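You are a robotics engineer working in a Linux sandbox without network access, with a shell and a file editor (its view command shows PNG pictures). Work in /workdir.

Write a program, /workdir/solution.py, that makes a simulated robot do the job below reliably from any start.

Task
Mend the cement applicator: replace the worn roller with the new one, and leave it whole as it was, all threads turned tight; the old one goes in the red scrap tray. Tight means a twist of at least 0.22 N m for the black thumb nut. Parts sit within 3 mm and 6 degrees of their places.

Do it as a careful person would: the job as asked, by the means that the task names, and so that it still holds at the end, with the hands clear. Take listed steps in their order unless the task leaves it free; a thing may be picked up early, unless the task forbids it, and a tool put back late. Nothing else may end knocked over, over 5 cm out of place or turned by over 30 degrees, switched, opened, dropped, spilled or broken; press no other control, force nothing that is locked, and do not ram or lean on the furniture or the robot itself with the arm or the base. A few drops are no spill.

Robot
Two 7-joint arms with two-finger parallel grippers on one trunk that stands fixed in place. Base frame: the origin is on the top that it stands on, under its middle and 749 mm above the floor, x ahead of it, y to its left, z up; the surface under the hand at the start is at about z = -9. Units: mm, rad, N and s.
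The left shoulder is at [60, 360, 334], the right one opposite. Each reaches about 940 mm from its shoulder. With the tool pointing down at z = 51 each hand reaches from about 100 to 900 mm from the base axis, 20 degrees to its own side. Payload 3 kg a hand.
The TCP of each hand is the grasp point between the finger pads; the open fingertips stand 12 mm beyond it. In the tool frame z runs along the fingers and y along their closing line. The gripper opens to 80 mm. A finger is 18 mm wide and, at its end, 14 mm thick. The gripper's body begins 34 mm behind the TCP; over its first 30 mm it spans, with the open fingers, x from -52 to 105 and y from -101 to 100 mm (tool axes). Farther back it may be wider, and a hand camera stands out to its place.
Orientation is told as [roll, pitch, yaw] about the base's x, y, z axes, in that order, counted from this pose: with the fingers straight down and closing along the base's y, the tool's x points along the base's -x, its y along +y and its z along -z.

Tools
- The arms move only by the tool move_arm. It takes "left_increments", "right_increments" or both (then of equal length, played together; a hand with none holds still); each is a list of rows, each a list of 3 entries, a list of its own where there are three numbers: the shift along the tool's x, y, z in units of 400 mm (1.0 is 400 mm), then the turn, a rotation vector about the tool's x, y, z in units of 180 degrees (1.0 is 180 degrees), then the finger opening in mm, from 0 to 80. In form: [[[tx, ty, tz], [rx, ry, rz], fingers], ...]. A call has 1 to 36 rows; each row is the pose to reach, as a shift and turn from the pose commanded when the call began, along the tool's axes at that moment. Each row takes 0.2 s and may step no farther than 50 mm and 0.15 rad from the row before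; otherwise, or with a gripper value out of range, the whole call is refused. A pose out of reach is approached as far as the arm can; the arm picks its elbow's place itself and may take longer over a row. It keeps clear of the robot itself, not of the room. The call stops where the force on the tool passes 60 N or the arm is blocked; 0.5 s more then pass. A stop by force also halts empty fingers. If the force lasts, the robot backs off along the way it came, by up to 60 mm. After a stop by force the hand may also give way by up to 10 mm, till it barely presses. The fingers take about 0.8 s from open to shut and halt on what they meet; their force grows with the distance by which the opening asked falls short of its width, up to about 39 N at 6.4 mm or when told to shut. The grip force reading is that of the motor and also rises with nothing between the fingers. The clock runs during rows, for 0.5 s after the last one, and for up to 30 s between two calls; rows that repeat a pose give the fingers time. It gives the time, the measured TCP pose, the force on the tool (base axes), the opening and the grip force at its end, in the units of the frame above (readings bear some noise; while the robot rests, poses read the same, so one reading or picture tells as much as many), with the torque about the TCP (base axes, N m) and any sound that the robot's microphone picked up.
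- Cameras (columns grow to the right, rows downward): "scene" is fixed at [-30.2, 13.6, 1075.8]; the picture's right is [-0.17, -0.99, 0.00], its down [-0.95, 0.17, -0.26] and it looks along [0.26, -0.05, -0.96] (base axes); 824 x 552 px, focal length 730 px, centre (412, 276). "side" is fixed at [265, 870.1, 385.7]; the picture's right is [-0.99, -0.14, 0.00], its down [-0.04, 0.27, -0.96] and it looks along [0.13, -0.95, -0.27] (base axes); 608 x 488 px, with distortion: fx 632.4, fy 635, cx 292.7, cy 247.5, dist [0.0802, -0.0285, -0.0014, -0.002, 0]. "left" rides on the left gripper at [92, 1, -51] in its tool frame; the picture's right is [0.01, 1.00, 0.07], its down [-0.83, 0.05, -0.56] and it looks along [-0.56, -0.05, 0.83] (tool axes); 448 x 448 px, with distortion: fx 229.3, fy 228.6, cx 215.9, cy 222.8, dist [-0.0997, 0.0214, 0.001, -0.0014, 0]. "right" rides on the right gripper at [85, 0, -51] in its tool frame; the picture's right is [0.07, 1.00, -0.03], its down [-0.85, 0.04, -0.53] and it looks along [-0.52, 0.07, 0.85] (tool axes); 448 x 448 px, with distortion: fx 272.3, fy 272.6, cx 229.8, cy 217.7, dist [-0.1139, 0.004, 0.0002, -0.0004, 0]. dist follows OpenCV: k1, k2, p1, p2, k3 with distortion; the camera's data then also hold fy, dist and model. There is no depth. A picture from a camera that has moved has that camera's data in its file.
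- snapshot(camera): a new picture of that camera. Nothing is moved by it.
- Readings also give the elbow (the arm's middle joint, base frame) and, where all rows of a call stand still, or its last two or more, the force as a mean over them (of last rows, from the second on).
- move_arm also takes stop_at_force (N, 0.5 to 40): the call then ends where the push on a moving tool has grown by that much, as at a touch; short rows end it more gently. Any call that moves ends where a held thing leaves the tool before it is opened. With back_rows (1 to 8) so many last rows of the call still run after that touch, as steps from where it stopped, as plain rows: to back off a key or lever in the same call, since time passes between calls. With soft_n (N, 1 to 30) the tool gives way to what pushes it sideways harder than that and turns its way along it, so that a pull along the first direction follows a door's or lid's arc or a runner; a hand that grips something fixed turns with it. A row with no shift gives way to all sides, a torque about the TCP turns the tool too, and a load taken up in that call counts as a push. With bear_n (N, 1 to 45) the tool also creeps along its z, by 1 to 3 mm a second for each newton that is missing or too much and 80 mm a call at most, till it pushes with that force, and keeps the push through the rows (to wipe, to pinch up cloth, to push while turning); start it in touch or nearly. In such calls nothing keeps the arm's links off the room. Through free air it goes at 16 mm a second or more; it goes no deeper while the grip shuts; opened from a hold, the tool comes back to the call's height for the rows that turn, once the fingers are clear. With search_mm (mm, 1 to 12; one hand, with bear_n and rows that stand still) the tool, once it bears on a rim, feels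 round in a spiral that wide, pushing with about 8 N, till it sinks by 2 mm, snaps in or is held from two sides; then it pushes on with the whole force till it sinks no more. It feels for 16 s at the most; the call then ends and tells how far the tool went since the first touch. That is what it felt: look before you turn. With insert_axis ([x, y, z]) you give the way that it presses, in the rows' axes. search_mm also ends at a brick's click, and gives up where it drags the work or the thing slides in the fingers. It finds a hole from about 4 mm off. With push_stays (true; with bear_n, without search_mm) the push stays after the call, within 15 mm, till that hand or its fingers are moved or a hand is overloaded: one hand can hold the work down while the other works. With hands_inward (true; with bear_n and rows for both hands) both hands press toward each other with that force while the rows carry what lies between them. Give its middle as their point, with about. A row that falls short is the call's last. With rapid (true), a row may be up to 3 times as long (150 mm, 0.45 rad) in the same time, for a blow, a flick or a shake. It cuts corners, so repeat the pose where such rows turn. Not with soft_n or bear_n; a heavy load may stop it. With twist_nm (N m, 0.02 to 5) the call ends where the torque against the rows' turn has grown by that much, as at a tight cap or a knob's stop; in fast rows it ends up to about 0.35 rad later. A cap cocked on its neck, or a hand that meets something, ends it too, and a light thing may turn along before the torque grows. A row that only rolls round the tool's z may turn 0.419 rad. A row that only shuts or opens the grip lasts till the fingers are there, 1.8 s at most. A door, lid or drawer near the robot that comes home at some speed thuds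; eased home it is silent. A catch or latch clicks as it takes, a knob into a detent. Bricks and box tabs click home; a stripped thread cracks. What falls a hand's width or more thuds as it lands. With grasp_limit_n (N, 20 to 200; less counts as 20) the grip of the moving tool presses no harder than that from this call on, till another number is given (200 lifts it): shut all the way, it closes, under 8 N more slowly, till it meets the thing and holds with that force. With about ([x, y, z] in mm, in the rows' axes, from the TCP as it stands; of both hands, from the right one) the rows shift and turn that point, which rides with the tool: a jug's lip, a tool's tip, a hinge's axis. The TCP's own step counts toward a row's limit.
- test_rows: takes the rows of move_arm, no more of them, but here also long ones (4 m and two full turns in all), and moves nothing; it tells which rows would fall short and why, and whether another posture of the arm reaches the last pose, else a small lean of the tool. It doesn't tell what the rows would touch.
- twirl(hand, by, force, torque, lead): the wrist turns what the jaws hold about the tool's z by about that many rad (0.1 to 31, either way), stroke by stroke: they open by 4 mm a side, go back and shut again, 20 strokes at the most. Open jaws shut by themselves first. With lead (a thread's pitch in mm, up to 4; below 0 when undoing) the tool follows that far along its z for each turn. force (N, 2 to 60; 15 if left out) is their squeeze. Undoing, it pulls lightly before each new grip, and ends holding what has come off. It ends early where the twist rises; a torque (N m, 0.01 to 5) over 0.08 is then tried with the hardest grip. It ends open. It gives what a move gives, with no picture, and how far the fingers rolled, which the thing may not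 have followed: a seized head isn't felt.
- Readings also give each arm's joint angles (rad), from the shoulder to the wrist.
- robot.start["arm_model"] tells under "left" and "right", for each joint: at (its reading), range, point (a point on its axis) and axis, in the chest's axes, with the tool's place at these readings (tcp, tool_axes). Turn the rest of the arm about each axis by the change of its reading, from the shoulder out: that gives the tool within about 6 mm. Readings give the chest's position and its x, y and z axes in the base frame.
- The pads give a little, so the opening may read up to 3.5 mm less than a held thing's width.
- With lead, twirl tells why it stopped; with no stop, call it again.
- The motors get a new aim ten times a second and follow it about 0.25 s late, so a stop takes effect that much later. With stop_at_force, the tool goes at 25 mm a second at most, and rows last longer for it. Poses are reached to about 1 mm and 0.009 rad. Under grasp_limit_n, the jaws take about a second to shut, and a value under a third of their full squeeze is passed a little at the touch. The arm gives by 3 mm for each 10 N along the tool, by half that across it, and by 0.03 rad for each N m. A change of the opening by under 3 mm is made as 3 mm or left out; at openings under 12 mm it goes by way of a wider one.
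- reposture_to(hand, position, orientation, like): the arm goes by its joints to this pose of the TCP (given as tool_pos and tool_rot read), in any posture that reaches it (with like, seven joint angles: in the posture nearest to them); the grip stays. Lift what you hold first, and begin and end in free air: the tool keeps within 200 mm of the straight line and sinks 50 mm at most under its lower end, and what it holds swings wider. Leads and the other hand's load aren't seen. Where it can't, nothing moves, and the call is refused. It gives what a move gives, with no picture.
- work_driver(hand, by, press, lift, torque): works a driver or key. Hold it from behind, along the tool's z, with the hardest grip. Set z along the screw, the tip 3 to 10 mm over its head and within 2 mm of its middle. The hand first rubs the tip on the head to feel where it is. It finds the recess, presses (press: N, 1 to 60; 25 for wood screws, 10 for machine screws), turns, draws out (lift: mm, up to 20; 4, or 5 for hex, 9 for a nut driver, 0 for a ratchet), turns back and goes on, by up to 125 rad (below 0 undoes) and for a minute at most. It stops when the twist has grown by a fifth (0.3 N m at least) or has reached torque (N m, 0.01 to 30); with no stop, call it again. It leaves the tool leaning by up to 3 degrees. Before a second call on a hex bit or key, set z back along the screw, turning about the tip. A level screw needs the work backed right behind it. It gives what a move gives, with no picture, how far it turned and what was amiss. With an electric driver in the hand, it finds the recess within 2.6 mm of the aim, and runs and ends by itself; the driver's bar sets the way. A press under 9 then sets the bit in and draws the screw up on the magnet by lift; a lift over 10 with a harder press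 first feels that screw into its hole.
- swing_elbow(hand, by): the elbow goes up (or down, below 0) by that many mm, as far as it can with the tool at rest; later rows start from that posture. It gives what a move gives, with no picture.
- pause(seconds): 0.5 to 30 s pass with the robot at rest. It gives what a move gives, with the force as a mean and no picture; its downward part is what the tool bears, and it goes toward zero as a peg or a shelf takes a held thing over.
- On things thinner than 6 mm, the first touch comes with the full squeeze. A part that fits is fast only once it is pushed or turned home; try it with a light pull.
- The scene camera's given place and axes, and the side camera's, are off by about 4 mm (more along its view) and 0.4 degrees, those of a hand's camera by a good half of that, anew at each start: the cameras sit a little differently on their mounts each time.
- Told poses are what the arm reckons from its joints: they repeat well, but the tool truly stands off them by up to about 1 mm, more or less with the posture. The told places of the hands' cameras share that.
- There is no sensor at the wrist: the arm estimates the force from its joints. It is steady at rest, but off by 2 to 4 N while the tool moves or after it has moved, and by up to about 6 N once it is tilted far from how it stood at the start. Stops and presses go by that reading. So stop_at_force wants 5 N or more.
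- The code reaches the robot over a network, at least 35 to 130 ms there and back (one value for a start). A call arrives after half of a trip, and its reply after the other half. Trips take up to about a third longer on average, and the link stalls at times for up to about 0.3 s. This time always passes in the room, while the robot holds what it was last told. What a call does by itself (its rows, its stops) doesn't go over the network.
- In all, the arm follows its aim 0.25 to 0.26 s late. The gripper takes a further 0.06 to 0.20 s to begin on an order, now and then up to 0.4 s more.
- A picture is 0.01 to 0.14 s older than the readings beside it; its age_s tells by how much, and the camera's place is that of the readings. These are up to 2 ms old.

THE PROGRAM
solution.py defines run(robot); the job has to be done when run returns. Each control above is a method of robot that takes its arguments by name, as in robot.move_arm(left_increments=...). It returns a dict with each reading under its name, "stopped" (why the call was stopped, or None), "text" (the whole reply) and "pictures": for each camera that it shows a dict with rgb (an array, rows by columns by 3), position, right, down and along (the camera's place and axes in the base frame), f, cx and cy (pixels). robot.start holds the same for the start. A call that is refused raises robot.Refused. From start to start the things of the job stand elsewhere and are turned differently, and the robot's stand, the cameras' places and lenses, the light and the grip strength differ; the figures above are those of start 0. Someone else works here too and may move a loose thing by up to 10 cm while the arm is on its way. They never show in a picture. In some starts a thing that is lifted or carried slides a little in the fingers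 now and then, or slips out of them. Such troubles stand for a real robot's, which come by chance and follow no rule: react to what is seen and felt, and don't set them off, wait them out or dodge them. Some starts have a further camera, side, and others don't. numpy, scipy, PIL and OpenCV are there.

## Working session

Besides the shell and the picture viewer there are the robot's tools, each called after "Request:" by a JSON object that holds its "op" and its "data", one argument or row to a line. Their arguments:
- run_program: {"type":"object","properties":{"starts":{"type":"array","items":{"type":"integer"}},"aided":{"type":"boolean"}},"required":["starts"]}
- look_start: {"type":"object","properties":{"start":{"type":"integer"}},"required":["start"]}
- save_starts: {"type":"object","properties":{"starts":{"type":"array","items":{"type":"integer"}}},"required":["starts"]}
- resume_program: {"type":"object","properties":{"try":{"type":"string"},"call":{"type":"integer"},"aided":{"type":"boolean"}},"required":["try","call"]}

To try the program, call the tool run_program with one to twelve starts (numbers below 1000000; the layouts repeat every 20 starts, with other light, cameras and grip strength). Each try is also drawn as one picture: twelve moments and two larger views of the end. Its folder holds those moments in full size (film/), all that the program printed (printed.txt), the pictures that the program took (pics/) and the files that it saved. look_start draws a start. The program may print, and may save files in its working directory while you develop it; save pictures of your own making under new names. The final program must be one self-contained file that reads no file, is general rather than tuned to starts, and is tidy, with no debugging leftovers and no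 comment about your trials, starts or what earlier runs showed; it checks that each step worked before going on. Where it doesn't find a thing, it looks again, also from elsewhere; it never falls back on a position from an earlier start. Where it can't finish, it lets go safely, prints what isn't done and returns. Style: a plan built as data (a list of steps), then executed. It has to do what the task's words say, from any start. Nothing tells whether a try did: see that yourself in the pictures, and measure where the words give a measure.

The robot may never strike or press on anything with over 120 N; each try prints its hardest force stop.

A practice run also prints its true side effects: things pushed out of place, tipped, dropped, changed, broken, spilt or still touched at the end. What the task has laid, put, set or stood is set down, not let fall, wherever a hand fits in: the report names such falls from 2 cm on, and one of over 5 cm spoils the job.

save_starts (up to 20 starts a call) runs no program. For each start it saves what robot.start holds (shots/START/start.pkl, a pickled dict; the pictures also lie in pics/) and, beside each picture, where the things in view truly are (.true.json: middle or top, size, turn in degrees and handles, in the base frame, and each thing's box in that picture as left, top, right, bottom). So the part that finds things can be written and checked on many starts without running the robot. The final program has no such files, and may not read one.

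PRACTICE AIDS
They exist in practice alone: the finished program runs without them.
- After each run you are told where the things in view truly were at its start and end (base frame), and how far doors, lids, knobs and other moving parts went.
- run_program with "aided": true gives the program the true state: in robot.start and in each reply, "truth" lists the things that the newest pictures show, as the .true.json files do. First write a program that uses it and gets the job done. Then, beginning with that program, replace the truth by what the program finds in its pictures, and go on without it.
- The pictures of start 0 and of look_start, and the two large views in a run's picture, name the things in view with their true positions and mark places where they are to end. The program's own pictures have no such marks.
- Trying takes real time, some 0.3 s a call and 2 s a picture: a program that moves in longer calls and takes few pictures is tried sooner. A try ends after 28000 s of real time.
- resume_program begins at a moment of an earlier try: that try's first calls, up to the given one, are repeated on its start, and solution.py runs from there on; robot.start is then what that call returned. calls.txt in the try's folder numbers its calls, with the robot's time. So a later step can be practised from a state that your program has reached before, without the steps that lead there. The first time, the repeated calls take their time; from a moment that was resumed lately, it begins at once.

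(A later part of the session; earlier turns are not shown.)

```bash
cd /workdir && cat src/a_head.py src/d_arm.py
```

```text
"""Replace the worn roller of the cement applicator.

The hand cameras are calibrated on the applicator itself.  Every part is found by its colour
and measured by fitting a solid model to the edges in the picture: where it lies, again in
the fingers, and once more in its new place.  Poses are 4 x 4 matrices; units are mm and rad.
"""
import functools
import itertools
import math

import cv2
import numpy as np
from scipy import ndimage
from scipy.spatial.transform import Rotation

HANDS = ("left", "right")
SIDE = {"left": 1.0, "right": -1.0}


class Trouble(Exception):
    """A step did not come out as it should."""


# ---------------------------------------------------------------- poses

def shift(x=0.0, y=0.0, z=0.0):
    pose = np.eye(4)
    pose[:3, 3] = x, y, z
    return pose


def turn(x=0.0, y=0.0, z=0.0):
    pose = np.eye(4)
    pose[:3, :3] = cv2.Rodrigues(np.array([x, y, z], float))[0]
    return pose


def nudge(six):
    return shift(*six[:3]) @ turn(*six[3:6])


def inverse(pose):
    return np.linalg.inv(pose)


def apply(pose, points):
    return np.asarray(points, float) @ pose[:3, :3].T + pose[:3, 3]


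def place_of(pose):
    return pose[:3, 3].copy()


def rotation_of(pose):
    return Rotation.from_matrix(pose[:3, :3]).as_rotvec()


def heading_of(pose):
    return math.atan2(pose[1, 0], pose[0, 0])


def wrap(angle):
    return (angle + math.pi) % (2 * math.pi) - math.pi


def length(vector):
    return float(np.linalg.norm(vector))


DOWN = turn(y=math.pi)


def tool_pose(point, yaw, pitch=0.0):
    return shift(*point) @ turn(z=yaw) @ turn(y=pitch) @ DOWN


# ---------------------------------------------------------------- arms

CROSSING = 115.0            # least height of the fingers on their way across the bench
LEAD = 1.25 / math.tau      # of the studs' thread, for each radian
STROKE = 4 * math.pi / 3    # one turn of the wrist on a nut
ON, OFF = 1, -1             # the ways to turn a nut


class Arm:
    """One arm: moves to poses in the base frame, and keeps its newest readings."""

    WRIST_MIDDLE = -0.785

    def __init__(self, robot, name):
        self.robot, self.name, self.side = robot, name, SIDE[name]
        self.reply = robot.start
        self.shoulder = np.array([60.0, 360.0 * self.side])
        self.aim = self.pose
        self.opening = 80.0
        self.holding = None     # the part in the fingers
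        self.parked = False
        self.obstacles = []     # the tall bodies that its routes keep clear of
        self.spot = None        # a bare place on the bench to set things down
        self.clutter = None     # what stands round that place
        self.eye = np.eye(4)    # the hand camera's true pose in its told one
        self.tint = None        # the bench's colour in that camera
        self.frame = None       # the applicator as this arm finds it

    def read(self, what):
        return self.reply[f"{self.name}_{what}"]

    @property
    def pose(self):
        pose = shift(*self.read("tool_pos"))
        pose[:3, :3] = Rotation.from_euler("xyz", self.read("tool_rot")).as_matrix()
        return pose @ DOWN

    @property
    def width(self):
        return self.read("gripper_width")

    def polar(self, pose):
        """A pose as reach, bearing and height from the shoulder, wrist angle and lean."""
        dx, dy = pose[:2, 3] - self.shoulder
        bearing = math.atan2(dy, dx)
        _, _, qz, qw = Rotation.from_matrix((pose @ DOWN)[:3, :3]).as_quat()
        yaw = 2 * math.atan2(qz, qw)
        wrist = wrap(self.side * (yaw - bearing) - self.WRIST_MIDDLE) + self.WRIST_MIDDLE
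        lean = rotation_of(turn(z=-yaw) @ pose @ DOWN)
        return np.array([math.hypot(dx, dy), bearing, pose[2, 3], wrist, *lean])

    def from_polar(self, values):
        reach, bearing, height, wrist = values[:4]
        x, y = self.shoulder + reach * np.array([math.cos(bearing), math.sin(bearing)])
        return shift(x, y, height) @ turn(z=bearing + self.side * wrist) @ turn(*values[4:]) @ DOWN

    def strain(self, pose):
        """How ill a pose suits the arm; infinite where it plainly cannot be reached."""
        wrist = self.polar(pose)[3]
        span = length(apply(pose, [0, 0, -207]) - [*self.shoulder, 334])
        if abs(wrist - self.WRIST_MIDDLE) > 2.75 or not 235 < span < 790:
            return math.inf
        return 0.08 * wrist ** 2 + max(0.0, 300 - span) / 25

    def line(self, start, goal, pace):
        """Poses along a straight line, `pace` mm apart."""
        way = inverse(start) @ goal
        six = np.r_[place_of(way), rotation_of(way)]
        count = max(1, math.ceil(length(six[:3]) / pace), math.ceil(length(six[3:]) / 0.1))
        return [start @ nudge(six * k / count) for k in range(1, count + 1)]

    def arc(self, start, goal):
        """Poses that swing round the shoulder, keep the wrist in its range and ease in and out."""
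        first, last = self.polar(start), self.polar(goal)
        change = last - first
        far = length([change[0], change[1] * max(first[0], last[0]), change[2]])
        angle = abs(change[1] + self.side * change[3]) + length(change[4:])
        count = max(1, math.ceil(far / 28), math.ceil(angle / 0.09))
        shares = (1 - np.cos(np.linspace(0, math.pi, count + 1)[1:])) / 2
        return [self.from_polar(first + share * change) for share in shares]

    def rows(self, poses):
        rows, rotation = [], np.zeros(3)
        for step in (inverse(self.aim) @ pose for pose in poses):
            short_way = rotation_of(step) / math.pi
            long_way = short_way * (1 - 2 / max(length(short_way), 1e-9))
            rotation = min(short_way, long_way, key=lambda way: length(way - rotation))
            rows.append([(place_of(step) / 400).tolist(), rotation.tolist(), float(self.opening)])
        return {f"{self.name}_increments": rows}

    def follow(self, poses, **options):
        """Go through the poses; gives the reason if the move was stopped."""
        for first in range(0, len(poses), 36):
            start, batch = self.aim, poses[first:first + 36]
            self.reply = self.robot.move_arm(**self.rows(batch), **options)
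            lag = inverse(batch[-1]) @ self.pose
            short = length(place_of(lag)) > 4 or length(rotation_of(lag)) > 0.05
            self.aim = self.pose if short or self.reply["stopped"] else batch[-1]
            just_now = "left the tool" in (self.reply["stopped"] or "")
            if self.holding and (just_now or self.width < 8):
                part, self.holding = self.holding, None
                part.state, part.pose = "lost", (self.aim if just_now else start) @ part.in_hand
                raise Trouble(f"the {part.name} slipped out of the fingers")
            if self.reply["stopped"]:
                break
        return self.reply["stopped"]

    def glide(self, poses):
        """Go through free air."""
        stopped = self.follow(poses + poses[-1:])
        if stopped:
            self.follow([self.aim] * 4)
            raise Trouble(f"the {self.name} arm was stopped: {stopped}")

    def over(self, pose, height):
        """A pose over the given one, at `height` or more and clear of the arm's own foot."""
        values = self.polar(pose)
        values[0], values[2] = max(values[0], 320.0), max(values[2], height)
        return self.from_polar(values)

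    def is_clear(self, poses):
        points = gripper_skin(80)[::3]
        if self.holding:
            points = np.vstack([points, self.holding.corners(self.holding.in_hand)])
        swept = np.vstack([apply(pose, points) for pose in poses])
        return not self.obstacles or gap_between(swept, self.obstacles) > 15

    def route(self, goal, height):
        for height in np.arange(height, 430, 12):
            up, over = self.over(self.aim, height), self.over(goal, height)
            crossing = self.arc(up, over)
            if self.is_clear(crossing):
                break
        return self.arc(self.aim, up) + crossing + self.arc(over, goal)

    def travel(self, goal, height=CROSSING):
        """Rise to `height`, or as much higher as it takes, cross over and come down on the goal."""
        self.parked, self.aim = False, self.pose
        if not self.holding:
            self.untwist()
        self.glide(self.route(goal, height))

    def untwist(self):
        """If the upper arm has wound itself up, unwind it high over the bench; gives whether."""
        joints = self.read("joint angles")
        if abs(joints[2]) < 1.3:
            return False
        bearing = self.polar(self.aim)[1]
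        self.glide(self.route(self.from_polar([420, bearing, 420, 0, 0, 0, 0]), CROSSING))
        try:
            self.reply = self.robot.reposture_to(
                hand=self.name, position=self.read("tool_pos"), orientation=self.read("tool_rot"),
                like=[-self.side * bearing, -0.4, 0, 2.2, 0, 1.3, 0])
        except self.robot.Refused:
            return False
        self.aim = self.pose
        return True

    def reaches(self, hover, goal):
        poses = self.route(hover, CROSSING)
        poses = poses[::-max(3, len(poses) // 30 + 1)][::-1] + self.line(hover, goal, 40)
        return "fall short" not in self.robot.test_rows(**self.rows(poses))["text"]

    def settle(self, goal):
        """Go straight to the goal, and take out what the joints leave over."""
        self.glide(self.line(self.aim, goal, 15))
        for _ in range(2):
            left_over = inverse(self.pose) @ goal
            distance, angle = length(place_of(left_over)), length(rotation_of(left_over))
            if distance > 6 or angle > 0.06:
                raise Trouble(f"the {self.name} arm does not get there")
            if distance < 0.35 and angle < 0.005:
                break
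            self.glide([self.aim @ left_over])
            self.aim = goal

    def feel(self, goal, near, pace=3.0, force=6.0):
        """Go straight for the goal until something is touched; gives whether it came that near."""
        left = length(place_of(goal) - place_of(self.pose))
        for _ in range(4):
            stopped = self.follow(self.line(self.aim, goal, pace), stop_at_force=force)
            before, left = left, length(place_of(goal) - place_of(self.pose))
            if not stopped or left < near or before - left < 0.7:
                break
            pace = min(pace, 1.0)
        return left < near

    def rise(self, height):
        self.glide(self.line(self.aim, shift(z=height) @ self.aim, 12))

    def set_jaws(self, opening):
        self.opening = min(opening, 80.0)
        self.follow([self.aim] * 3)

    def let_go(self, wider):
        self.holding = None
        self.set_jaws(self.width + wider)

    def stroke_yaw(self, point, way):
        """The yaw from which a stroke that way round keeps to the middle of the wrist's range."""
        bearing = self.polar(tool_pose(point, 0))[1]
        return bearing + self.side * self.WRIST_MIDDLE + way * STROKE / 2

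    def screw(self, angle, pace, about=None, **options):
        """Turn the hand along an upright thread; gives the reason if it was stopped."""
        axis = tool_pose(place_of(self.aim) if about is None else about, 0)
        angles = np.linspace(0, angle, math.ceil(abs(angle) / pace) + 1)[1:]
        return self.follow([axis @ turn(z=part) @ shift(z=part * LEAD) @ inverse(axis) @ self.aim
                            for part in angles], **options) or ""

    def roll_to(self, goal):
        """Stand the hand on the goal's axis, and roll it there the way that the wrist allows."""
        angle = self.side * (self.polar(self.aim) - self.polar(goal))[3]
        upright = goal @ turn(z=-angle)
        if length((upright - self.aim) @ [10, 10, 10, 1]) > 1:
            self.glide(self.line(self.aim, upright, 3))
        self.glide([self.aim @ turn(z=part) for part in np.linspace(0, angle, 15)])

    def look(self):
        picture = self.robot.snapshot(camera=self.name)["pictures"][self.name]
        view = View(picture, self.eye, gripper(self.pose, self.width), self.tint)
        self.tint = view.tint
        return view

    def look_from(self, pose):
        """Go to the pose, or as far over it as it takes to be clear, and look."""
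        while not self.is_clear([pose]):
            pose = shift(z=15) @ pose
        self.opening = 0.0 if self.holding else 80.0
        self.travel(pose)
        return self.look()

    def park(self):
        if not self.parked:
            self.travel(tool_pose((330, 620 * self.side, 330), 0), CROSSING if self.obstacles else 400)
            self.parked = True
```

```bash
cd /workdir && sed -n 1,320p src/e_job.py
```

```text
# ---------------------------------------------------------------- the job

OVERVIEWS = ((430, 130), (440, 380), (400, -60))    # for the left hand; mirrored for the right
CLOSE_VIEWS = (                                     # x, y, z, yaw and pitch over the applicator
    (20, 0, 215, 0, 0.5), (15, -74, 135, 0, 0), (15, 74, 135, 0, 0), (0, 0, 190, -0.8, 0),
    (0, -10, 200, -1.57, 0.4), (0, 60, 140, -1.57, 0), (0, 0, 185, -2.4, 0), (0, 50, 150, -3.1, 0))
SEEN = 0.5              # least mark at which a part counts as seen where it is expected
FOUND = 0.6             # and anywhere else
HOME = 1.3              # how far over its seat a part may seem to be and still count as on it
TWISTS = (0.42, 0.32)   # N m asked of a nut; the second is for pads that slip before the first


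class Repair:
    """What is known of the bench, and the steps that the plan is made of."""

    def __init__(self, robot):
        self.robot = robot
        self.arms = {name: Arm(robot, name) for name in HANDS}
        self.parts = make_parts()
        self.frame = None
        self.tray = None
        self.furniture = {}

    @property
    def scale(self):
        return length(self.frame[:3, 0])

    @property
    def floor(self):
        return self.frame[2, 3]

    def other(self, arm):
        return next(other for other in self.arms.values() if other is not arm)

    def use(self, hand):
        """The arm, with the other one out of its way."""
        arm = self.arms[hand]
        self.other(arm).park()
        return arm

    def neighbours(self, part):
        return [(other.shape, other.pose) for other in self.parts.values()
                if other is not part and other.state not in ("lost", "held")]

    def bodies_round(self, part):
        return [(FRAME, self.frame), *self.neighbours(part), *self.furniture.values()]

    def screens_round(self, part):
        return [body for body in self.bodies_round(part) if body[0] is not LEAFLET]

    # ------------------------------------------------------------ looking

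    def overview(self, arm, x, y):
        return arm.look_from(tool_pose((x, y * arm.side, 400), 0, 0.55))

    def views_over(self, arm, point):
        """Three views from above, from either side of the point and from beyond it."""
        reach, bearing = arm.polar(tool_pose(point, 0))[:2]
        views = []
        for farther, sideways in ((20, -75), (110, 0), (20, 75)):
            out = np.clip(reach + farther, 310 + farther / 2, 720)
            views.append(arm.look_from(
                arm.from_polar([out, bearing + sideways / out, 220, 0, 0, 0.5, 0])))
        return views

    def views_beside(self, arm, point):
        """Three close, slanting views from round the point."""
        reach, bearing, height = arm.polar(tool_pose(point, 0))[:3]
        return [arm.look_from(arm.from_polar([max(reach, 290), bearing, height + 100, wrist, 0, 0, 0]))
                for wrist in (1.2, -0.5, -2.2)]

    def examine(self, arm, part, guess):
        """Look closely for the part near the guess.  Gives the views if it is there."""
        views, others = self.views_over(arm, place_of(guess)), self.screens_round(part)
        if part.state == "loose" and part.shape is not ROLLER:
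            pose, mark = fit_part(views, part, part.pose, LYING, others)
            if mark > 0.75 and apart(part, pose, part.pose)[0] < 4:
                part.pose = pose
                return views
        guesses = [guess] + [pose for view in views for _, pose in self.sightings(view, part)[:5]]
        fits = sorted((fit_part(views, part, guess, FREE, others) for guess in guesses),
                      key=lambda fit: -fit[1])
        for rough in distinct(pose for pose, mark in fits
                              if mark > 0.35 and self.is_unclaimed(part, pose))[:3]:
            if part.shape is ROLLER:
                pose, mark = fit_part(views, part, rough, FREE, others)
            else:
                close = self.views_beside(arm, place_of(rough))
                pose, mark = fit_fallen(close + views[:1], part, rough, self.frame, others)
            if mark > FOUND and self.is_unclaimed(part, pose):
                part.pose, part.state = level(part, pose), "loose"
                return views
        return None

    def is_unclaimed(self, part, pose):
        return all(length(place_of(pose) - place_of(body)) > 15 for _, body in self.neighbours(part))

    def sightings(self, view, part):
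        return [(mark, pose) for mark, pose
                in sightings(view, part, self.frame, self.screens_round(part))
                if mark > 0.25 and self.is_unclaimed(part, pose)]

    def locate(self, part):
        """Find a loose part: where it was last, else anywhere on the bench.  Gives close views."""
        hands = HANDS[::-1] if part.pose is not None and part.pose[1, 3] < 0 else HANDS
        if part.pose is not None:
            views = self.examine(self.use(hands[0]), part, part.pose)
            if views:
                return views
        part.state = "lost"
        for hand, (x, y) in itertools.product(hands, OVERVIEWS):
            arm = self.use(hand)
            wide = self.overview(arm, x, y)
            for guess in distinct(pose for _, pose in self.sightings(wide, part))[:2]:
                views = self.examine(arm, part, guess)
                if views:
                    return views + [wide]
        raise Trouble(f"the {part.name} is nowhere to be seen")

    def confirm(self, arm, part, within, least=SEEN):
        """Measure the part again from where the hand is; it has to be where it was."""
        pose, mark = fit_part([arm.look()], part, part.pose, LYING, self.screens_round(part))
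        if mark < least or apart(part, pose, part.pose)[0] > within:
            part.state = "lost" if part.state == "loose" else part.state
            raise Trouble(f"the {part.name} is not where it was")
        part.pose = pose

    def measure_in_hand(self, arm):
        """Find how the held part sits in the fingers now."""
        part, view, tool = arm.holding, arm.look(), arm.pose
        slides = itertools.product((0, 5, -5, 10, -10), (0, 5, -5), (0, 0.2, -0.2, 0.45, -0.45))
        best, best_mark = None, 0.0
        for x, z, pitch in sorted(slides, key=lambda slide: length(np.multiply(slide, (1, 1, 25)))):
            guess = tool @ shift(x, 0, z) @ turn(y=pitch) @ part.in_hand
            pose, mark = fit_part([view], part, guess, GRIPPED, (), tool)
            if mark > best_mark + 0.03:
                best, best_mark = pose, mark
            if best_mark > 0.76:
                break
        if best_mark < 0.45:
            arm.follow([arm.aim])
            raise Trouble(f"the {part.name} cannot be made out in the fingers")
        part.in_hand = inverse(tool) @ best

    def find_tray(self, arm):
        for x, y in OVERVIEWS if arm.name == "right" else ((400, -200), (400, -60)):
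            rough = tray_in(self.overview(arm, x, y), self.floor)
            if rough:
                self.tray = tray_in(self.overview(arm, rough[0][0, 3] + 90,
                                                  rough[0][1, 3] * arm.side), self.floor)
                if self.tray:
                    self.furniture["tray"] = tray_walls(self.tray[1]), self.tray[0]
                    return
        raise Trouble("the scrap tray is nowhere to be seen")

    def tray_is_below(self, arm):
        """Whether the tray's rim shows beside the held roller just where it was measured."""
        view, (frame, halves) = arm.look(), self.tray
        held = [(ROLLER, arm.pose @ arm.holding.in_hand @ resize(1.1))]
        points = grid(-150, 150, -100, 100, 4)
        beyond = (np.abs(points[:, :2]) - halves).max(axis=1)
        red, seen = view.sample(view.mask("red"), apply(frame, points), held)
        inside, outside = seen & (beyond < -6), seen & (beyond > 8) & (np.abs(points[:, 0]) < 140)
        return inside.sum() > 20 and red[inside].mean() > 0.85 and red[outside].mean() < 0.1

    def choose_spot(self, arm, part):
        """Find the arm a bare place for the part near its seat, with room all round."""
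        views = [self.overview(arm, x, y) for x, y in OVERVIEWS[1::-1]]
        bare = np.maximum(*(view.from_above(view.mask("bench"), self.floor) for view in views))
        bare = cv2.morphologyEx(bare, cv2.MORPH_CLOSE, np.ones((3, 3)))
        room = ndimage.distance_transform_edt(bare) * CELL
        x, y = MAP[..., 0], MAP[..., 1]
        reach = np.linalg.norm(MAP[..., :2] - arm.shoulder, axis=2)
        cost = (np.linalg.norm(MAP - place_of(self.frame @ part.seat), axis=2)
                + 10 * np.maximum((115 if part.shape is ROLLER else 70) - room, 0)
                + 2 * np.maximum(100 - room, 0) + 3 * np.maximum(np.abs(y) - 400, 0)
                + 1e4 * ((reach < 330) | (reach > 600) | (x > 560) | (x < 160)))
        arm.spot = MAP[np.unravel_index(cost.argmin(), cost.shape)] + [0, 0, self.floor]
        arm.clutter = Clutter(views, self.screens_round(part), arm.spot, self.floor)

    # ------------------------------------------------------------ handling

    def best_pose(self, part, choices, hands, clutter=None):
        """The least awkward (arm, tool pose) of the choices that is clear and in reach."""
        bodies = self.bodies_round(part) + [(STUDS, self.frame)]
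        ranked = []
        for awkward, tool in choices:
            in_hand = part.in_hand if part.state == "held" else inverse(tool) @ part.pose
            points = apply(tool, gripper_skin(round(part.width(in_hand)) + 13))
            gap = min(gap_between(points, bodies), points[:, 2].min() - self.floor)
            if gap < -0.5:
                continue
            awkward += 0.15 * max(0.0, 4 - gap) + (0.04 * clutter.count(points) if clutter else 0)
            awkward += sum(2 * math.exp(-length(place_of(miss)) / 15 - length(rotation_of(miss)))
                           for miss in (inverse(bad) @ tool for bad in part.bad_grasps))
            for rank, arm in enumerate(self.arms[hand] for hand in hands):
                strain = arm.strain(tool)
                if strain < math.inf:
                    ranked.append((awkward + strain + 0.6 * rank, arm.name, tool))
        for _, hand, tool in sorted(ranked, key=lambda choice: choice[0])[:120]:
            arm = self.use(hand)
            hover = shift(z=70) @ tool if arm.holding else tool @ shift(z=-70)
            if arm.reaches(hover, tool) or arm.untwist() and arm.reaches(hover, tool):
                return arm, tool
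        raise Trouble(f"no pose of the hand for the {part.name} is clear and in reach")

    def pick(self, part, hand):
        """Take the part, by preference with that hand, and lift it clear."""
        self.choose_spot(self.use(hand), part)
        if part.state == "seated":
            clutter, hands = None, (hand,)
            part.pose = self.arms[hand].frame @ part.seat
        else:
            views = self.locate(part)
            clutter = Clutter(views, self.screens_round(part) + [(part.shape, part.pose)],
                              place_of(part.pose), self.floor)
            hands = sorted(HANDS, key=lambda name: name != hand)
        arm, tool = self.best_pose(part, grasps_of(part), hands, clutter)
        if arm.name != hand:
            self.choose_spot(arm, part)
        in_hand = inverse(tool) @ part.pose
        width = part.width(as_gripped(part, in_hand))
        arm.opening = part.width(in_hand) + 13
        arm.travel(tool @ shift(z=-70))
        before = part.pose
        self.confirm(arm, part, 6)
        tool = (shift(*place_of(part.pose - before)) @ tool if part.shape is NUT
                else part.pose @ inverse(in_hand))
        arm.settle(tool @ shift(z=-45))
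        if not arm.feel(tool, 2.5):
            part.bad_grasps.append(tool)
            raise Trouble(f"the hand met something on its way to the {part.name}")
        arm.settle(tool)
        self.confirm(arm, part, 4, least=0.3)
        arm.set_jaws(0)
        if abs(arm.width - width) > 4:
            arm.set_jaws(max(width, arm.width) + 13)
            part.bad_grasps.append(tool)
            raise Trouble(f"the fingers did not close on the {part.name}")
        self.take_up(arm, part)
        return arm

    def take_up(self, arm, part):
        arm.holding, arm.opening, part.state = part, 0.0, "held"
        part.in_hand = as_gripped(part, level(part, inverse(arm.pose) @ part.pose, up=(0, 0, -1)))
        if not arm.feel(shift(z=35) @ arm.aim, 15, force=35):
            raise Trouble(f"the {part.name} does not come up")
        self.measure_in_hand(arm)

    def fetch(self, part):
        """Take the part so that it can be fitted, laying it down to turn it where need be."""
        for _ in range(6):
            arm = self.pick(part, part.hand)
            lean, offset = tilt_of(part, DOWN @ part.in_hand), abs(part.in_hand[0, 3])
            if (lean < 0.07 and offset < 1.5 if part.shape is NUT else
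                    lean < 0.35 and offset > 20 if part.shape is CAP else lean < 0.5):
                return arm
            self.set_down(arm)
        raise Trouble(f"the {part.name} will not sit right in the fingers")

    def bring_over(self, arm, goals, clearance, clutter=None):
        """Carry the held part over the handiest of the (awkwardness, pose) goals.  Gives it."""
        part = arm.holding
        choices = [(awkward, goal @ inverse(part.in_hand)) for awkward, goal in goals]
        _, tool = self.best_pose(part, choices, (arm.name,), clutter)
        goal = tool @ part.in_hand
        arm.travel(shift(z=clearance + 15) @ tool)
        for _ in range(5):
            self.measure_in_hand(arm)
            hover = shift(z=clearance) @ goal @ inverse(part.in_hand)
            if length(rotation_of(inverse(tool) @ hover)) > 0.2:
                break
            if length(place_of(hover) - place_of(arm.aim)) < 1.0:
                return goal
            arm.settle(hover)
        raise Trouble(f"the {part.name} has shifted in the fingers")

    def lower(self, arm, goal):
        """Let the held part down until it bears; gives how far it then is over the goal."""
        tool = goal @ inverse(arm.holding.in_hand)
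        arm.feel(shift(z=-5) @ tool, 5 + HOME, pace=1.5)
        return arm.pose[2, 3] - tool[2, 3]

    def release(self, arm):
        """Open the fingers and draw them away; a cap on its side is tipped over as they go."""
        part = arm.holding
        part.pose, part.state = arm.pose @ part.in_hand, "loose"
        if is_on_its_side(part, part.in_hand):
            arm.let_go(5)
            leaning = -arm.aim[:3, 2] * [1, 1, 0]
            arm.glide(arm.line(arm.aim, shift(*leaning * 24 / length(leaning)) @ arm.aim, 3))
        arm.let_go(12)
        arm.glide(arm.line(arm.aim, arm.aim @ shift(z=-65), 10))

    def set_down(self, arm):
        """Lay the held part on the arm's spot, as nearly the right way up as the hand can."""
        part = arm.holding
        goals = [(awkward, part.resting(turn(z=k * math.pi / 6) @ lean @ part.in_hand, arm.spot))
                 for awkward, lean in ways_to_lay(part, part.in_hand) for k in range(12)]
        goal = self.bring_over(arm, goals, 20, arm.clutter)
        if self.lower(arm, goal) > 5:
            arm.rise(40)
            self.choose_spot(arm, part)
            raise Trouble(f"something lies where the {part.name} was to go")
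        self.release(arm)
        if part.shape is ROLLER or tilt_of(part, goal) > 0.1:
            part.state = "lost"
        else:
            part.pose = part.resting(turn(z=heading_of(goal)) @ resize(self.scale), arm.spot)
            self.confirm(arm, part, 6)

    # ------------------------------------------------------------ nuts

    def go_to_nut(self, arm, nut, way):
        """Shut the fingers on a nut on its stud, for a stroke; gives its height over its seat."""
        seat = arm.frame @ nut.seat
        near = length(place_of(arm.pose) - place_of(seat)) < 30
        yaw = arm.stroke_yaw(place_of(seat), way)
        arm.set_jaws(nut.width(seat) + 14)
        if near:
```

```bash
cd /workdir && sed -n 320,600p src/e_job.py; cat devtail.py
```

```text
        if near:
            arm.roll_to(tool_pose((*seat[:2, 3], arm.aim[2, 3]), yaw))
        else:
            arm.travel(tool_pose(place_of(seat) + [0, 0, 55], yaw))
        view, others = arm.look(), self.screens_round(nut)
        pose, mark = max((fit_part([view], nut, shift(z=z) @ seat, ON_STUD, others)
                          for z in (0, 4, 8, 12)), key=lambda fit: fit[1])
        if mark < 0.4:
            nut.state = "lost"
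            raise Trouble(f"the {nut.name} is not on its stud")
        height = pose[2, 3] - seat[2, 3]
        nut.pose = shift(z=height) @ seat
        tool = tool_pose(place_of(nut.pose) + [0, 0, NUT_GRIP], yaw)
        if not arm.feel(tool, 2.5):
            raise Trouble(f"the hand met something on its way to the {nut.name}")
        arm.set_jaws(0)
        return height

    def spin_off(self, arm, nut):
        """Undo the nut stroke by stroke until a light pull lifts it."""
        for _ in range(20):
            height = self.go_to_nut(arm, nut, OFF)
            arm.screw(OFF * STROKE, 0.14, stop_at_force=30)
            if height > 0.6 * NUT_TRAVEL and arm.feel(shift(z=8) @ arm.aim, 2, pace=1, force=8):
                nut.pose = arm.pose @ DOWN @ shift(z=-NUT_GRIP) @ resize(self.scale)
                return self.take_up(arm, nut)
        raise Trouble(f"the {nut.name} does not come off")

    def start_nut(self, nut):
        """Set the nut square on the tip of its stud and give it a first turn."""
        arm = self.fetch(nut)
        tip = apply(arm.frame @ nut.seat, [0, 0, NUT_TRAVEL])
        yaw = heading_of(tool_pose(tip, arm.stroke_yaw(tip, ON)) @ nut.in_hand)
        goal = self.bring_over(arm, [(0.0, shift(*tip) @ turn(z=yaw) @ resize(self.scale))], 10)
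        if self.lower(arm, goal) > 2:
            arm.follow([arm.aim] * 3, bear_n=6, search_mm=3)
            if (arm.pose @ nut.in_hand)[2, 3] - goal[2, 3] > 2:
                arm.rise(15)
                raise Trouble(f"the {nut.name} did not find its stud")
        arm.rise(-1)
        arm.screw(ON * STROKE, 0.12, about=tip, twist_nm=0.2)
        arm.holding, nut.state = None, "threaded"
        return arm

    def run_down(self, arm, nut):
        """Turn the nut until it stops; gives whether that was on its seat."""
        heights = [self.go_to_nut(arm, nut, ON)]
        while len(heights) < 5 or heights[-5] - heights[-1] > 1:
            stopped = arm.screw(ON * STROKE, 0.14, twist_nm=0.2)
            heights.append(self.go_to_nut(arm, nut, ON))
            if "torque" in stopped and heights[-1] < HOME:
                break
        return heights[-1] < HOME

    # ------------------------------------------------------------ the plan's steps

    def clear_away(self):
        for arm in self.arms.values():
            arm.park()

    def survey(self, hand):
        """Find the applicator and calibrate the hand's camera on it."""
        arm = self.use(hand)
        for x, y in OVERVIEWS:
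            found = applicator_sightings(self.overview(arm, x, y), self.parts)
            if found and found[0][0] > 0.5:
                break
        else:
            raise Trouble("the applicator is nowhere to be seen")
        frame, views = found[0][1], []
        for x, y, z, yaw, pitch in CLOSE_VIEWS:
            arm.travel(rigid(frame) @ tool_pose((x, y * arm.side, z), yaw * arm.side, pitch))
            views.append(arm.look())
            if len(views) == 1:
                frame = max(found[:1] + applicator_sightings(views[0], self.parts)[:1],
                            key=lambda sighting: sighting[0])[1]
        far = [view for view, spot in zip(views, CLOSE_VIEWS) if spot[2] > 180]
        frame = fit_applicator(far, self.parts, frame, 3)[0]
        frame, eye, poses, support = fit_applicator(views, self.parts, frame, 3)
        if support < 0.7:
            raise Trouble("the applicator does not match its model")
        arm.frame, arm.eye, self.frame = frame, eye, frame
        for name, pose in poses.items():
            part = self.parts[name]
            part.pose, part.state = pose, "threaded" if part.shape is NUT else "seated"

    def map_the_bench(self):
        """Find the tray, and the leaflet's stand, which the hands have to keep clear of."""
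        arm = self.use("right")
        for x in (450, 540):
            foot, support = leaflet_in([self.overview(arm, x, y) for y in (-200, 0, 230)], self.frame)
            if support > 0.4:
                self.furniture["leaflet"] = LEAFLET, foot
                break
        else:
            foot = self.frame @ shift(110) @ resize(1.3)
        for each in self.arms.values():
            each.obstacles = [(HULL, self.frame), (LEAFLET, foot)]
        self.find_tray(arm)

    def find(self, name):
        self.locate(self.parts[name])

    def take_off(self, name):
        """Take a nut or a cap off the applicator and set it on the bench."""
        part = self.parts[name]
        if part.state == "threaded":
            arm = self.use(part.hand)
            self.choose_spot(arm, part)
            self.spin_off(arm, part)
        elif part.state == "seated" or self.is_in_the_way(part):
            arm = self.pick(part, part.hand)
        else:
            return
        self.set_down(arm)
        if part.state == "lost":
            self.locate(part)

    def is_in_the_way(self, part):
        """Whether a loose part lies on the applicator or in the tray."""
        self.locate(part)
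        frame, halves = self.tray
        return (part.corners(part.pose)[:, 2].min() > self.floor + 4
                or np.all(np.abs(place_of(inverse(frame) @ part.pose)[:2]) < halves))

    def scrap(self, name):
        """Lay the part in the tray."""
        part, right = self.parts[name], self.use("right")
        self.find_tray(right)
        if part.state != "seated" and self.is_in_tray(part):
            return
        arm = self.pick(part, "right" if right.polar(self.tray[0])[0] > 290 else "left")
        for _ in range(3):
            bed = part.resting(self.tray[0] @ resize(self.scale),
                               apply(self.tray[0], [0, 0, TRAY_FLOOR - TRAY_RIM]))
            goals = [(3 * abs(roll), bed @ alike @ turn(x=roll))
                     for alike in turns_alike(part) for roll in (0, 0.1, -0.1, 0.2, -0.2)]
            goal = self.bring_over(self.use(arm.name), goals, 55)
            if self.tray_is_below(arm) and self.lower(arm, goal) < 6:
                break
            arm.rise(50)
            self.find_tray(self.use(self.other(arm).name))
        else:
            raise Trouble(f"the {name} does not go down into the tray")
        self.release(arm)
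        if not self.is_in_tray(part):
            raise Trouble(f"the {name} is not in the tray")

    def is_in_tray(self, part):
        self.locate(part)
        frame, halves = self.tray
        ends = apply(inverse(frame) @ part.pose, [[-90, 0, 0], [90, 0, 0]])
        return bool(np.all(np.abs(ends[:, :2]) < halves) and np.all(ends[:, 2] < -4))

    def seat(self, name):
        """Let the roller down into its notches, or a cap over its stud and pin."""
        part = self.parts[name]
        arm = self.fetch(part)
        seat = arm.frame @ part.seat
        clearance = (STUD_TOP - BEARING_TOP) * self.scale + (6 if part.shape is CAP else 18)
        for _ in range(3):
            goal = self.bring_over(arm, [(0.0, seat @ alike) for alike in turns_alike(part)], clearance)
            proud = self.lower(arm, goal)
            if proud > HOME:
                arm.follow([arm.aim] * 3, bear_n=8, search_mm=3)
                proud = (arm.pose @ part.in_hand)[2, 3] - goal[2, 3]
            if proud < HOME:
                break
            arm.feel(shift(z=clearance - proud + 5) @ arm.aim, 5, force=35)
        else:
            raise Trouble(f"the {name} does not go down on its seat")
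        self.release(arm)
        self.check_seat(arm, part, [arm.look()])
        part.state = "seated"

    def check_seat(self, arm, part, views):
        seat = arm.frame @ part.seat
        pose, mark = fit_part(views, part, seat, (3, 3, 3, 0.05, 0.05, 0.05),
                              self.screens_round(part))
        distance, angle = apart(part, pose, seat)
        if mark < SEEN or distance > 2.8 or angle > 0.08:
            raise Trouble(f"the {part.name} does not sit in its place")
        part.pose = seat

    def screw_on(self, name):
        """Run a nut down its stud and turn it tight."""
        nut = self.parts[name]
        arm = self.use(nut.hand) if nut.state == "threaded" else self.start_nut(nut)
        if not self.run_down(arm, nut):
            self.spin_off(arm, nut)
            raise Trouble(f"the {name} did not run down its thread")
        for twist in TWISTS:
            if "torque" in arm.screw(ON * 1.4, 0.04, twist_nm=twist):
                arm.let_go(15)
                arm.rise(60)
                return
            self.go_to_nut(arm, nut, ON)
        raise Trouble(f"the {name} does not come tight")

    def inspect(self):
        """Look the mended applicator over."""
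        arm = self.use("left")
        views = self.views_over(arm, place_of(arm.frame))
        for part in self.parts.values():
            if part.state == "seated":
                self.check_seat(arm, part, views)

    def recover(self):
        """Get back to empty hands in free air."""
        for arm in self.arms.values():
            if arm.opening == 0 and not arm.holding:
                arm.let_go(15)
            if arm.pose[2, 3] < CROSSING:
                arm.feel(arm.aim @ shift(z=-45), 5, pace=5, force=25)
            if arm.holding:
                self.set_down(self.use(arm.name))

    def give_up(self):
        """Put down whatever is held, if need be right where the hand is, and stand clear."""
        for last_resort in (False, True):
            try:
                for arm in self.arms.values():
                    if last_resort and arm.holding:
                        arm.feel(shift(z=self.floor - arm.aim[2, 3]) @ arm.aim, 15)
                        self.release(arm)
                self.recover()
                return self.clear_away()
            except (Trouble, self.robot.Refused) as error:
                print(f"letting go: {error}")


PLAN = [
    (Repair.clear_away,),
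    (Repair.survey, "right"),
    (Repair.map_the_bench,),
    (Repair.survey, "left"),
    (Repair.find, "new roller"),
    (Repair.take_off, "left nut"),
    (Repair.take_off, "right nut"),
    (Repair.take_off, "right cap"),
    (Repair.take_off, "left cap"),
    (Repair.scrap, "worn roller"),
    (Repair.seat, "new roller"),
    (Repair.seat, "left cap"),
    (Repair.seat, "right cap"),
    (Repair.screw_on, "right nut"),
    (Repair.screw_on, "left nut"),
    (Repair.inspect,),
    (Repair.clear_away,),
]
ATTEMPTS = 8


def describe(step):
    return " ".join([step[0].__name__.replace("_", " "), *step[1:]])


def carry_out(repair, step):
    """Try a step until it has worked; gives whether it has."""
    for attempt in range(ATTEMPTS):
        try:
            if attempt:
                repair.recover()
            step[0](repair, *step[1:])
            return True
        except (Trouble, repair.robot.Refused) as error:
            print(f"{describe(step)}: {error}")
    return False


def run(robot):
    repair = Repair(robot)
    for number, step in enumerate(PLAN):
        if not carry_out(repair, step):
            repair.give_up()
            print("Not done:", "; ".join(describe(step) for step in PLAN[number:]))
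            return
    print("The applicator is mended, and the worn roller is in the scrap tray.")


# ======== development logging (not part of the final program)
import pickle, time, functools, traceback, sys
np.set_printoptions(suppress=True, precision=2, linewidth=200)
_LOG = open('log.txt', 'w', buffering=1); _S = dict(clock=0, n=0, truth=None, depth=0, calls=0, tests=0)
def _log(*a): print(f"{_S['clock']:7.1f} c{_S['calls']} v{_S['n']}" + '  ' * _S['depth'], *a, file=_LOG)
def _p(T):
    if T is None: return 'None'
    R = rigid(T); return f"{place_of(T)} y{heading_of(R)*57.3:.1f} zx{math.degrees(math.asin(np.clip(R[2,0],-1,1))):.1f} zy{math.degrees(math.asin(np.clip(R[2,1],-1,1))):.1f}"
def _f(x):
    if isinstance(x, (Part, Arm)): return x.name
    if isinstance(x, np.ndarray): return _p(x) if x.shape == (4, 4) else str(x)
    if isinstance(x, float): return f'{x:.2f}'
    if isinstance(x, (str, int, bool, np.bool_)): return str(x)
    if isinstance(x, tuple) and len(x) < 4: return '(' + ','.join(_f(y) for y in x) + ')'
    return '.'
def _true(part, pose):
    key = part.name if 'roller' in part.name else part.name.split()[1]
    c = [t for t in _S['truth'] or [] if key in t['name'] and 'centre' in t]
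    if not c or pose is None: return ''
    t = min(c, key=lambda t: length(place_of(pose) - t['centre']))
    return f"TRUE {t['centre']} y{t['yaw']} t{t['tilt']} err {place_of(pose)-t['centre']}"
def _wrap(cls, name, post=None):
    fn = getattr(cls, name)
    @functools.wraps(fn)
    def w(self, *a, **k):
        _log('>', name, *[_f(x) for x in a], k or ''); _S['depth'] += 1
        try: r = fn(self, *a, **k)
        except Exception as e:
            _S['depth'] -= 1; _log('!', name, repr(e)); raise
        _S['depth'] -= 1
        x = post(self, *a) if post else ''
        if x or r is not None: _log('<', name, _f(r), x)
        return r
    setattr(cls, name, w)
_fit = fit_part
def fit_part(views, part, *a, **k):
    r = _fit(views, part, *a, **k); _S.setdefault('marks', []).append(round(float(r[1]), 2)); return r
def _marks():
    m = _S.pop('marks', [0]); return f'marks n{len(m)} max{max(m)} last{m[-1]}'
for _n in ('locate', 'pick', 'fetch', 'run_down', 'give_up', 'bring_over', 'release', 'set_down', 'spin_off', 'start_nut', 'tray_is_below', 'is_in_tray', 'recover'): _wrap(Repair, _n)
for _n in ('examine', 'confirm', 'go_to_nut'): _wrap(Repair, _n, lambda s, arm, part, *a: f'{_p(part.pose)} {_marks()} {_true(part, part.pose)}')
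_wrap(Repair, 'check_seat', lambda s, arm, part, *a: f'{_f(apart(part, part.pose, arm.frame @ part.seat))} {_marks()} {_true(part, part.pose)}')
_wrap(Repair, 'best_pose', lambda s, *a: f"tests {_S['tests']}")
_wrap(Repair, 'choose_spot', lambda s, arm, *a: str(arm.spot))
_wrap(Repair, 'map_the_bench', lambda s: _f(s.furniture['leaflet'][1]) + f" {420*length(s.furniture['leaflet'][1][:3,0]):.0f}")
PLAN[2] = (Repair.map_the_bench,)
_ff = fit_fallen
def fit_fallen(v, part, rough, *a):
    r = _ff(v, part, rough, *a); _log('fallen', _f(rough), '->', _f(r[0]), f'tilt {tilt_of(part, r[0]):.2f} mark {r[1]:.2f}', _true(part, r[0])); return r
_wrap(Repair, 'find_tray', lambda s, *a: _f(s.tray))
_wrap(Repair, 'lower', lambda s, arm, *a: f"F{arm.read('wrist_force')} {_p(arm.pose)}")
_wrap(Repair, 'measure_in_hand', lambda s, arm: f"{_p(DOWN @ arm.holding.in_hand)} w{arm.width} {_marks()} {_true(arm.holding, arm.pose @ arm.holding.in_hand)}")
_look = Arm.look
def _look2(self):
    v = _look(self); _S['n'] += 1; pic = dict(_S['pic']); pic['rgb'] = cv2.imencode('.png', pic['rgb'])[1]
    R = _S['repair']
    pickle.dump(dict(pic=pic, eye=self.eye, tool=self.pose, width=self.width, tint=self.tint, hand=self.name, truth=_S['truth'], frame=self.frame, holding=self.holding and self.holding.name,
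                     parts={n: (p.state, p.pose, p.in_hand) for n, p in R.parts.items()}), _VIEWS); _VIEWS.flush()
    return v
Arm.look = _look2; _VIEWS = open('views.pkl', 'wb')
class _Robot:
    def __init__(s, r): s.r = r; s.start = r.start; s.Refused = r.Refused
    def __getattr__(s, name):
        def call(**k):
            r = getattr(s.r, name)(**k); _S['clock'] = r.get('clock', _S['clock']); _S['calls'] += 1
            if name == 'snapshot': _S['truth'] = r.get('truth'); _S['pic'] = r['pictures'][k['camera']]
            elif name == 'test_rows':
                _S['tests'] += 1
                if 'short' in r['text']: print(_S['calls'], r['text'], file=open('reach.txt', 'a'))
            else:
                x = ' | '.join(l for l in r['text'].split('\n') if not l.startswith(('left_', 'right_', 'chest', 'clock', 'stops so far')) and 'joints allow' not in l)
                x = x.replace("the force on the tool changed by as much as was asked; the commanded pose now lies on the row's line, as far along as the tool got", 'touch')
                h = k.get('hand') or ('left' if 'left_increments' in k else 'right')
                if x or name != 'move_arm' or max(map(abs, r[h+'_wrist_force'])) > 12: _log('#', name, {a: b for a, b in k.items() if 'incr' not in a and a not in ('position', 'orientation', 'like')}, x, r[h+'_tool_pos'], r[h+'_wrist_force'], r[h+'_gripper_width'], 'j', np.array(r[h+'_joint angles'])[[0,2,6]])
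            return r
        return call
_co = carry_out
def carry_out(repair, step):
    _S['repair'] = repair; _log('STEP', describe(step), f'cpu {time.process_time():.0f}')
    print(_S['calls'], describe(step), pickle.dumps(dict(frame=repair.frame, tray=repair.tray, foot=repair.furniture.get('leaflet', (0, None))[1], parts={n: (p.state, p.pose, p.in_hand) for n, p in repair.parts.items()},
          arms={n: {k: getattr(a, k) for k in ('opening', 'parked', 'spot', 'eye', 'tint', 'frame')} for n, a in repair.arms.items()})).hex(), file=open('states.txt', 'a'))
    return _co(repair, step)
_run = run
_RESUME = None
def run(robot):
    robot = _Robot(robot)
    if _RESUME:
        robot.start = robot.pause(seconds=0.5); del PLAN[:_RESUME[0]]; st = pickle.loads(bytes.fromhex(_RESUME[1])); _S['calls'] += _RESUME[2]; init = Repair.__init__
        def init2(s, r):
            init(s, r); s.frame, s.tray = st['frame'], st['tray']
            for n, v in st['parts'].items(): s.parts[n].state, s.parts[n].pose, s.parts[n].in_hand = v
            s.furniture = dict(leaflet=(LEAFLET, st['foot']), tray=(tray_walls(s.tray[1]), s.tray[0]))
            for n, v in st['arms'].items(): s.arms[n].__dict__.update(v); s.arms[n].obstacles = [(HULL, s.frame), (LEAFLET, st['foot'])]
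        Repair.__init__ = init2
    _run(robot); _log('END')
```

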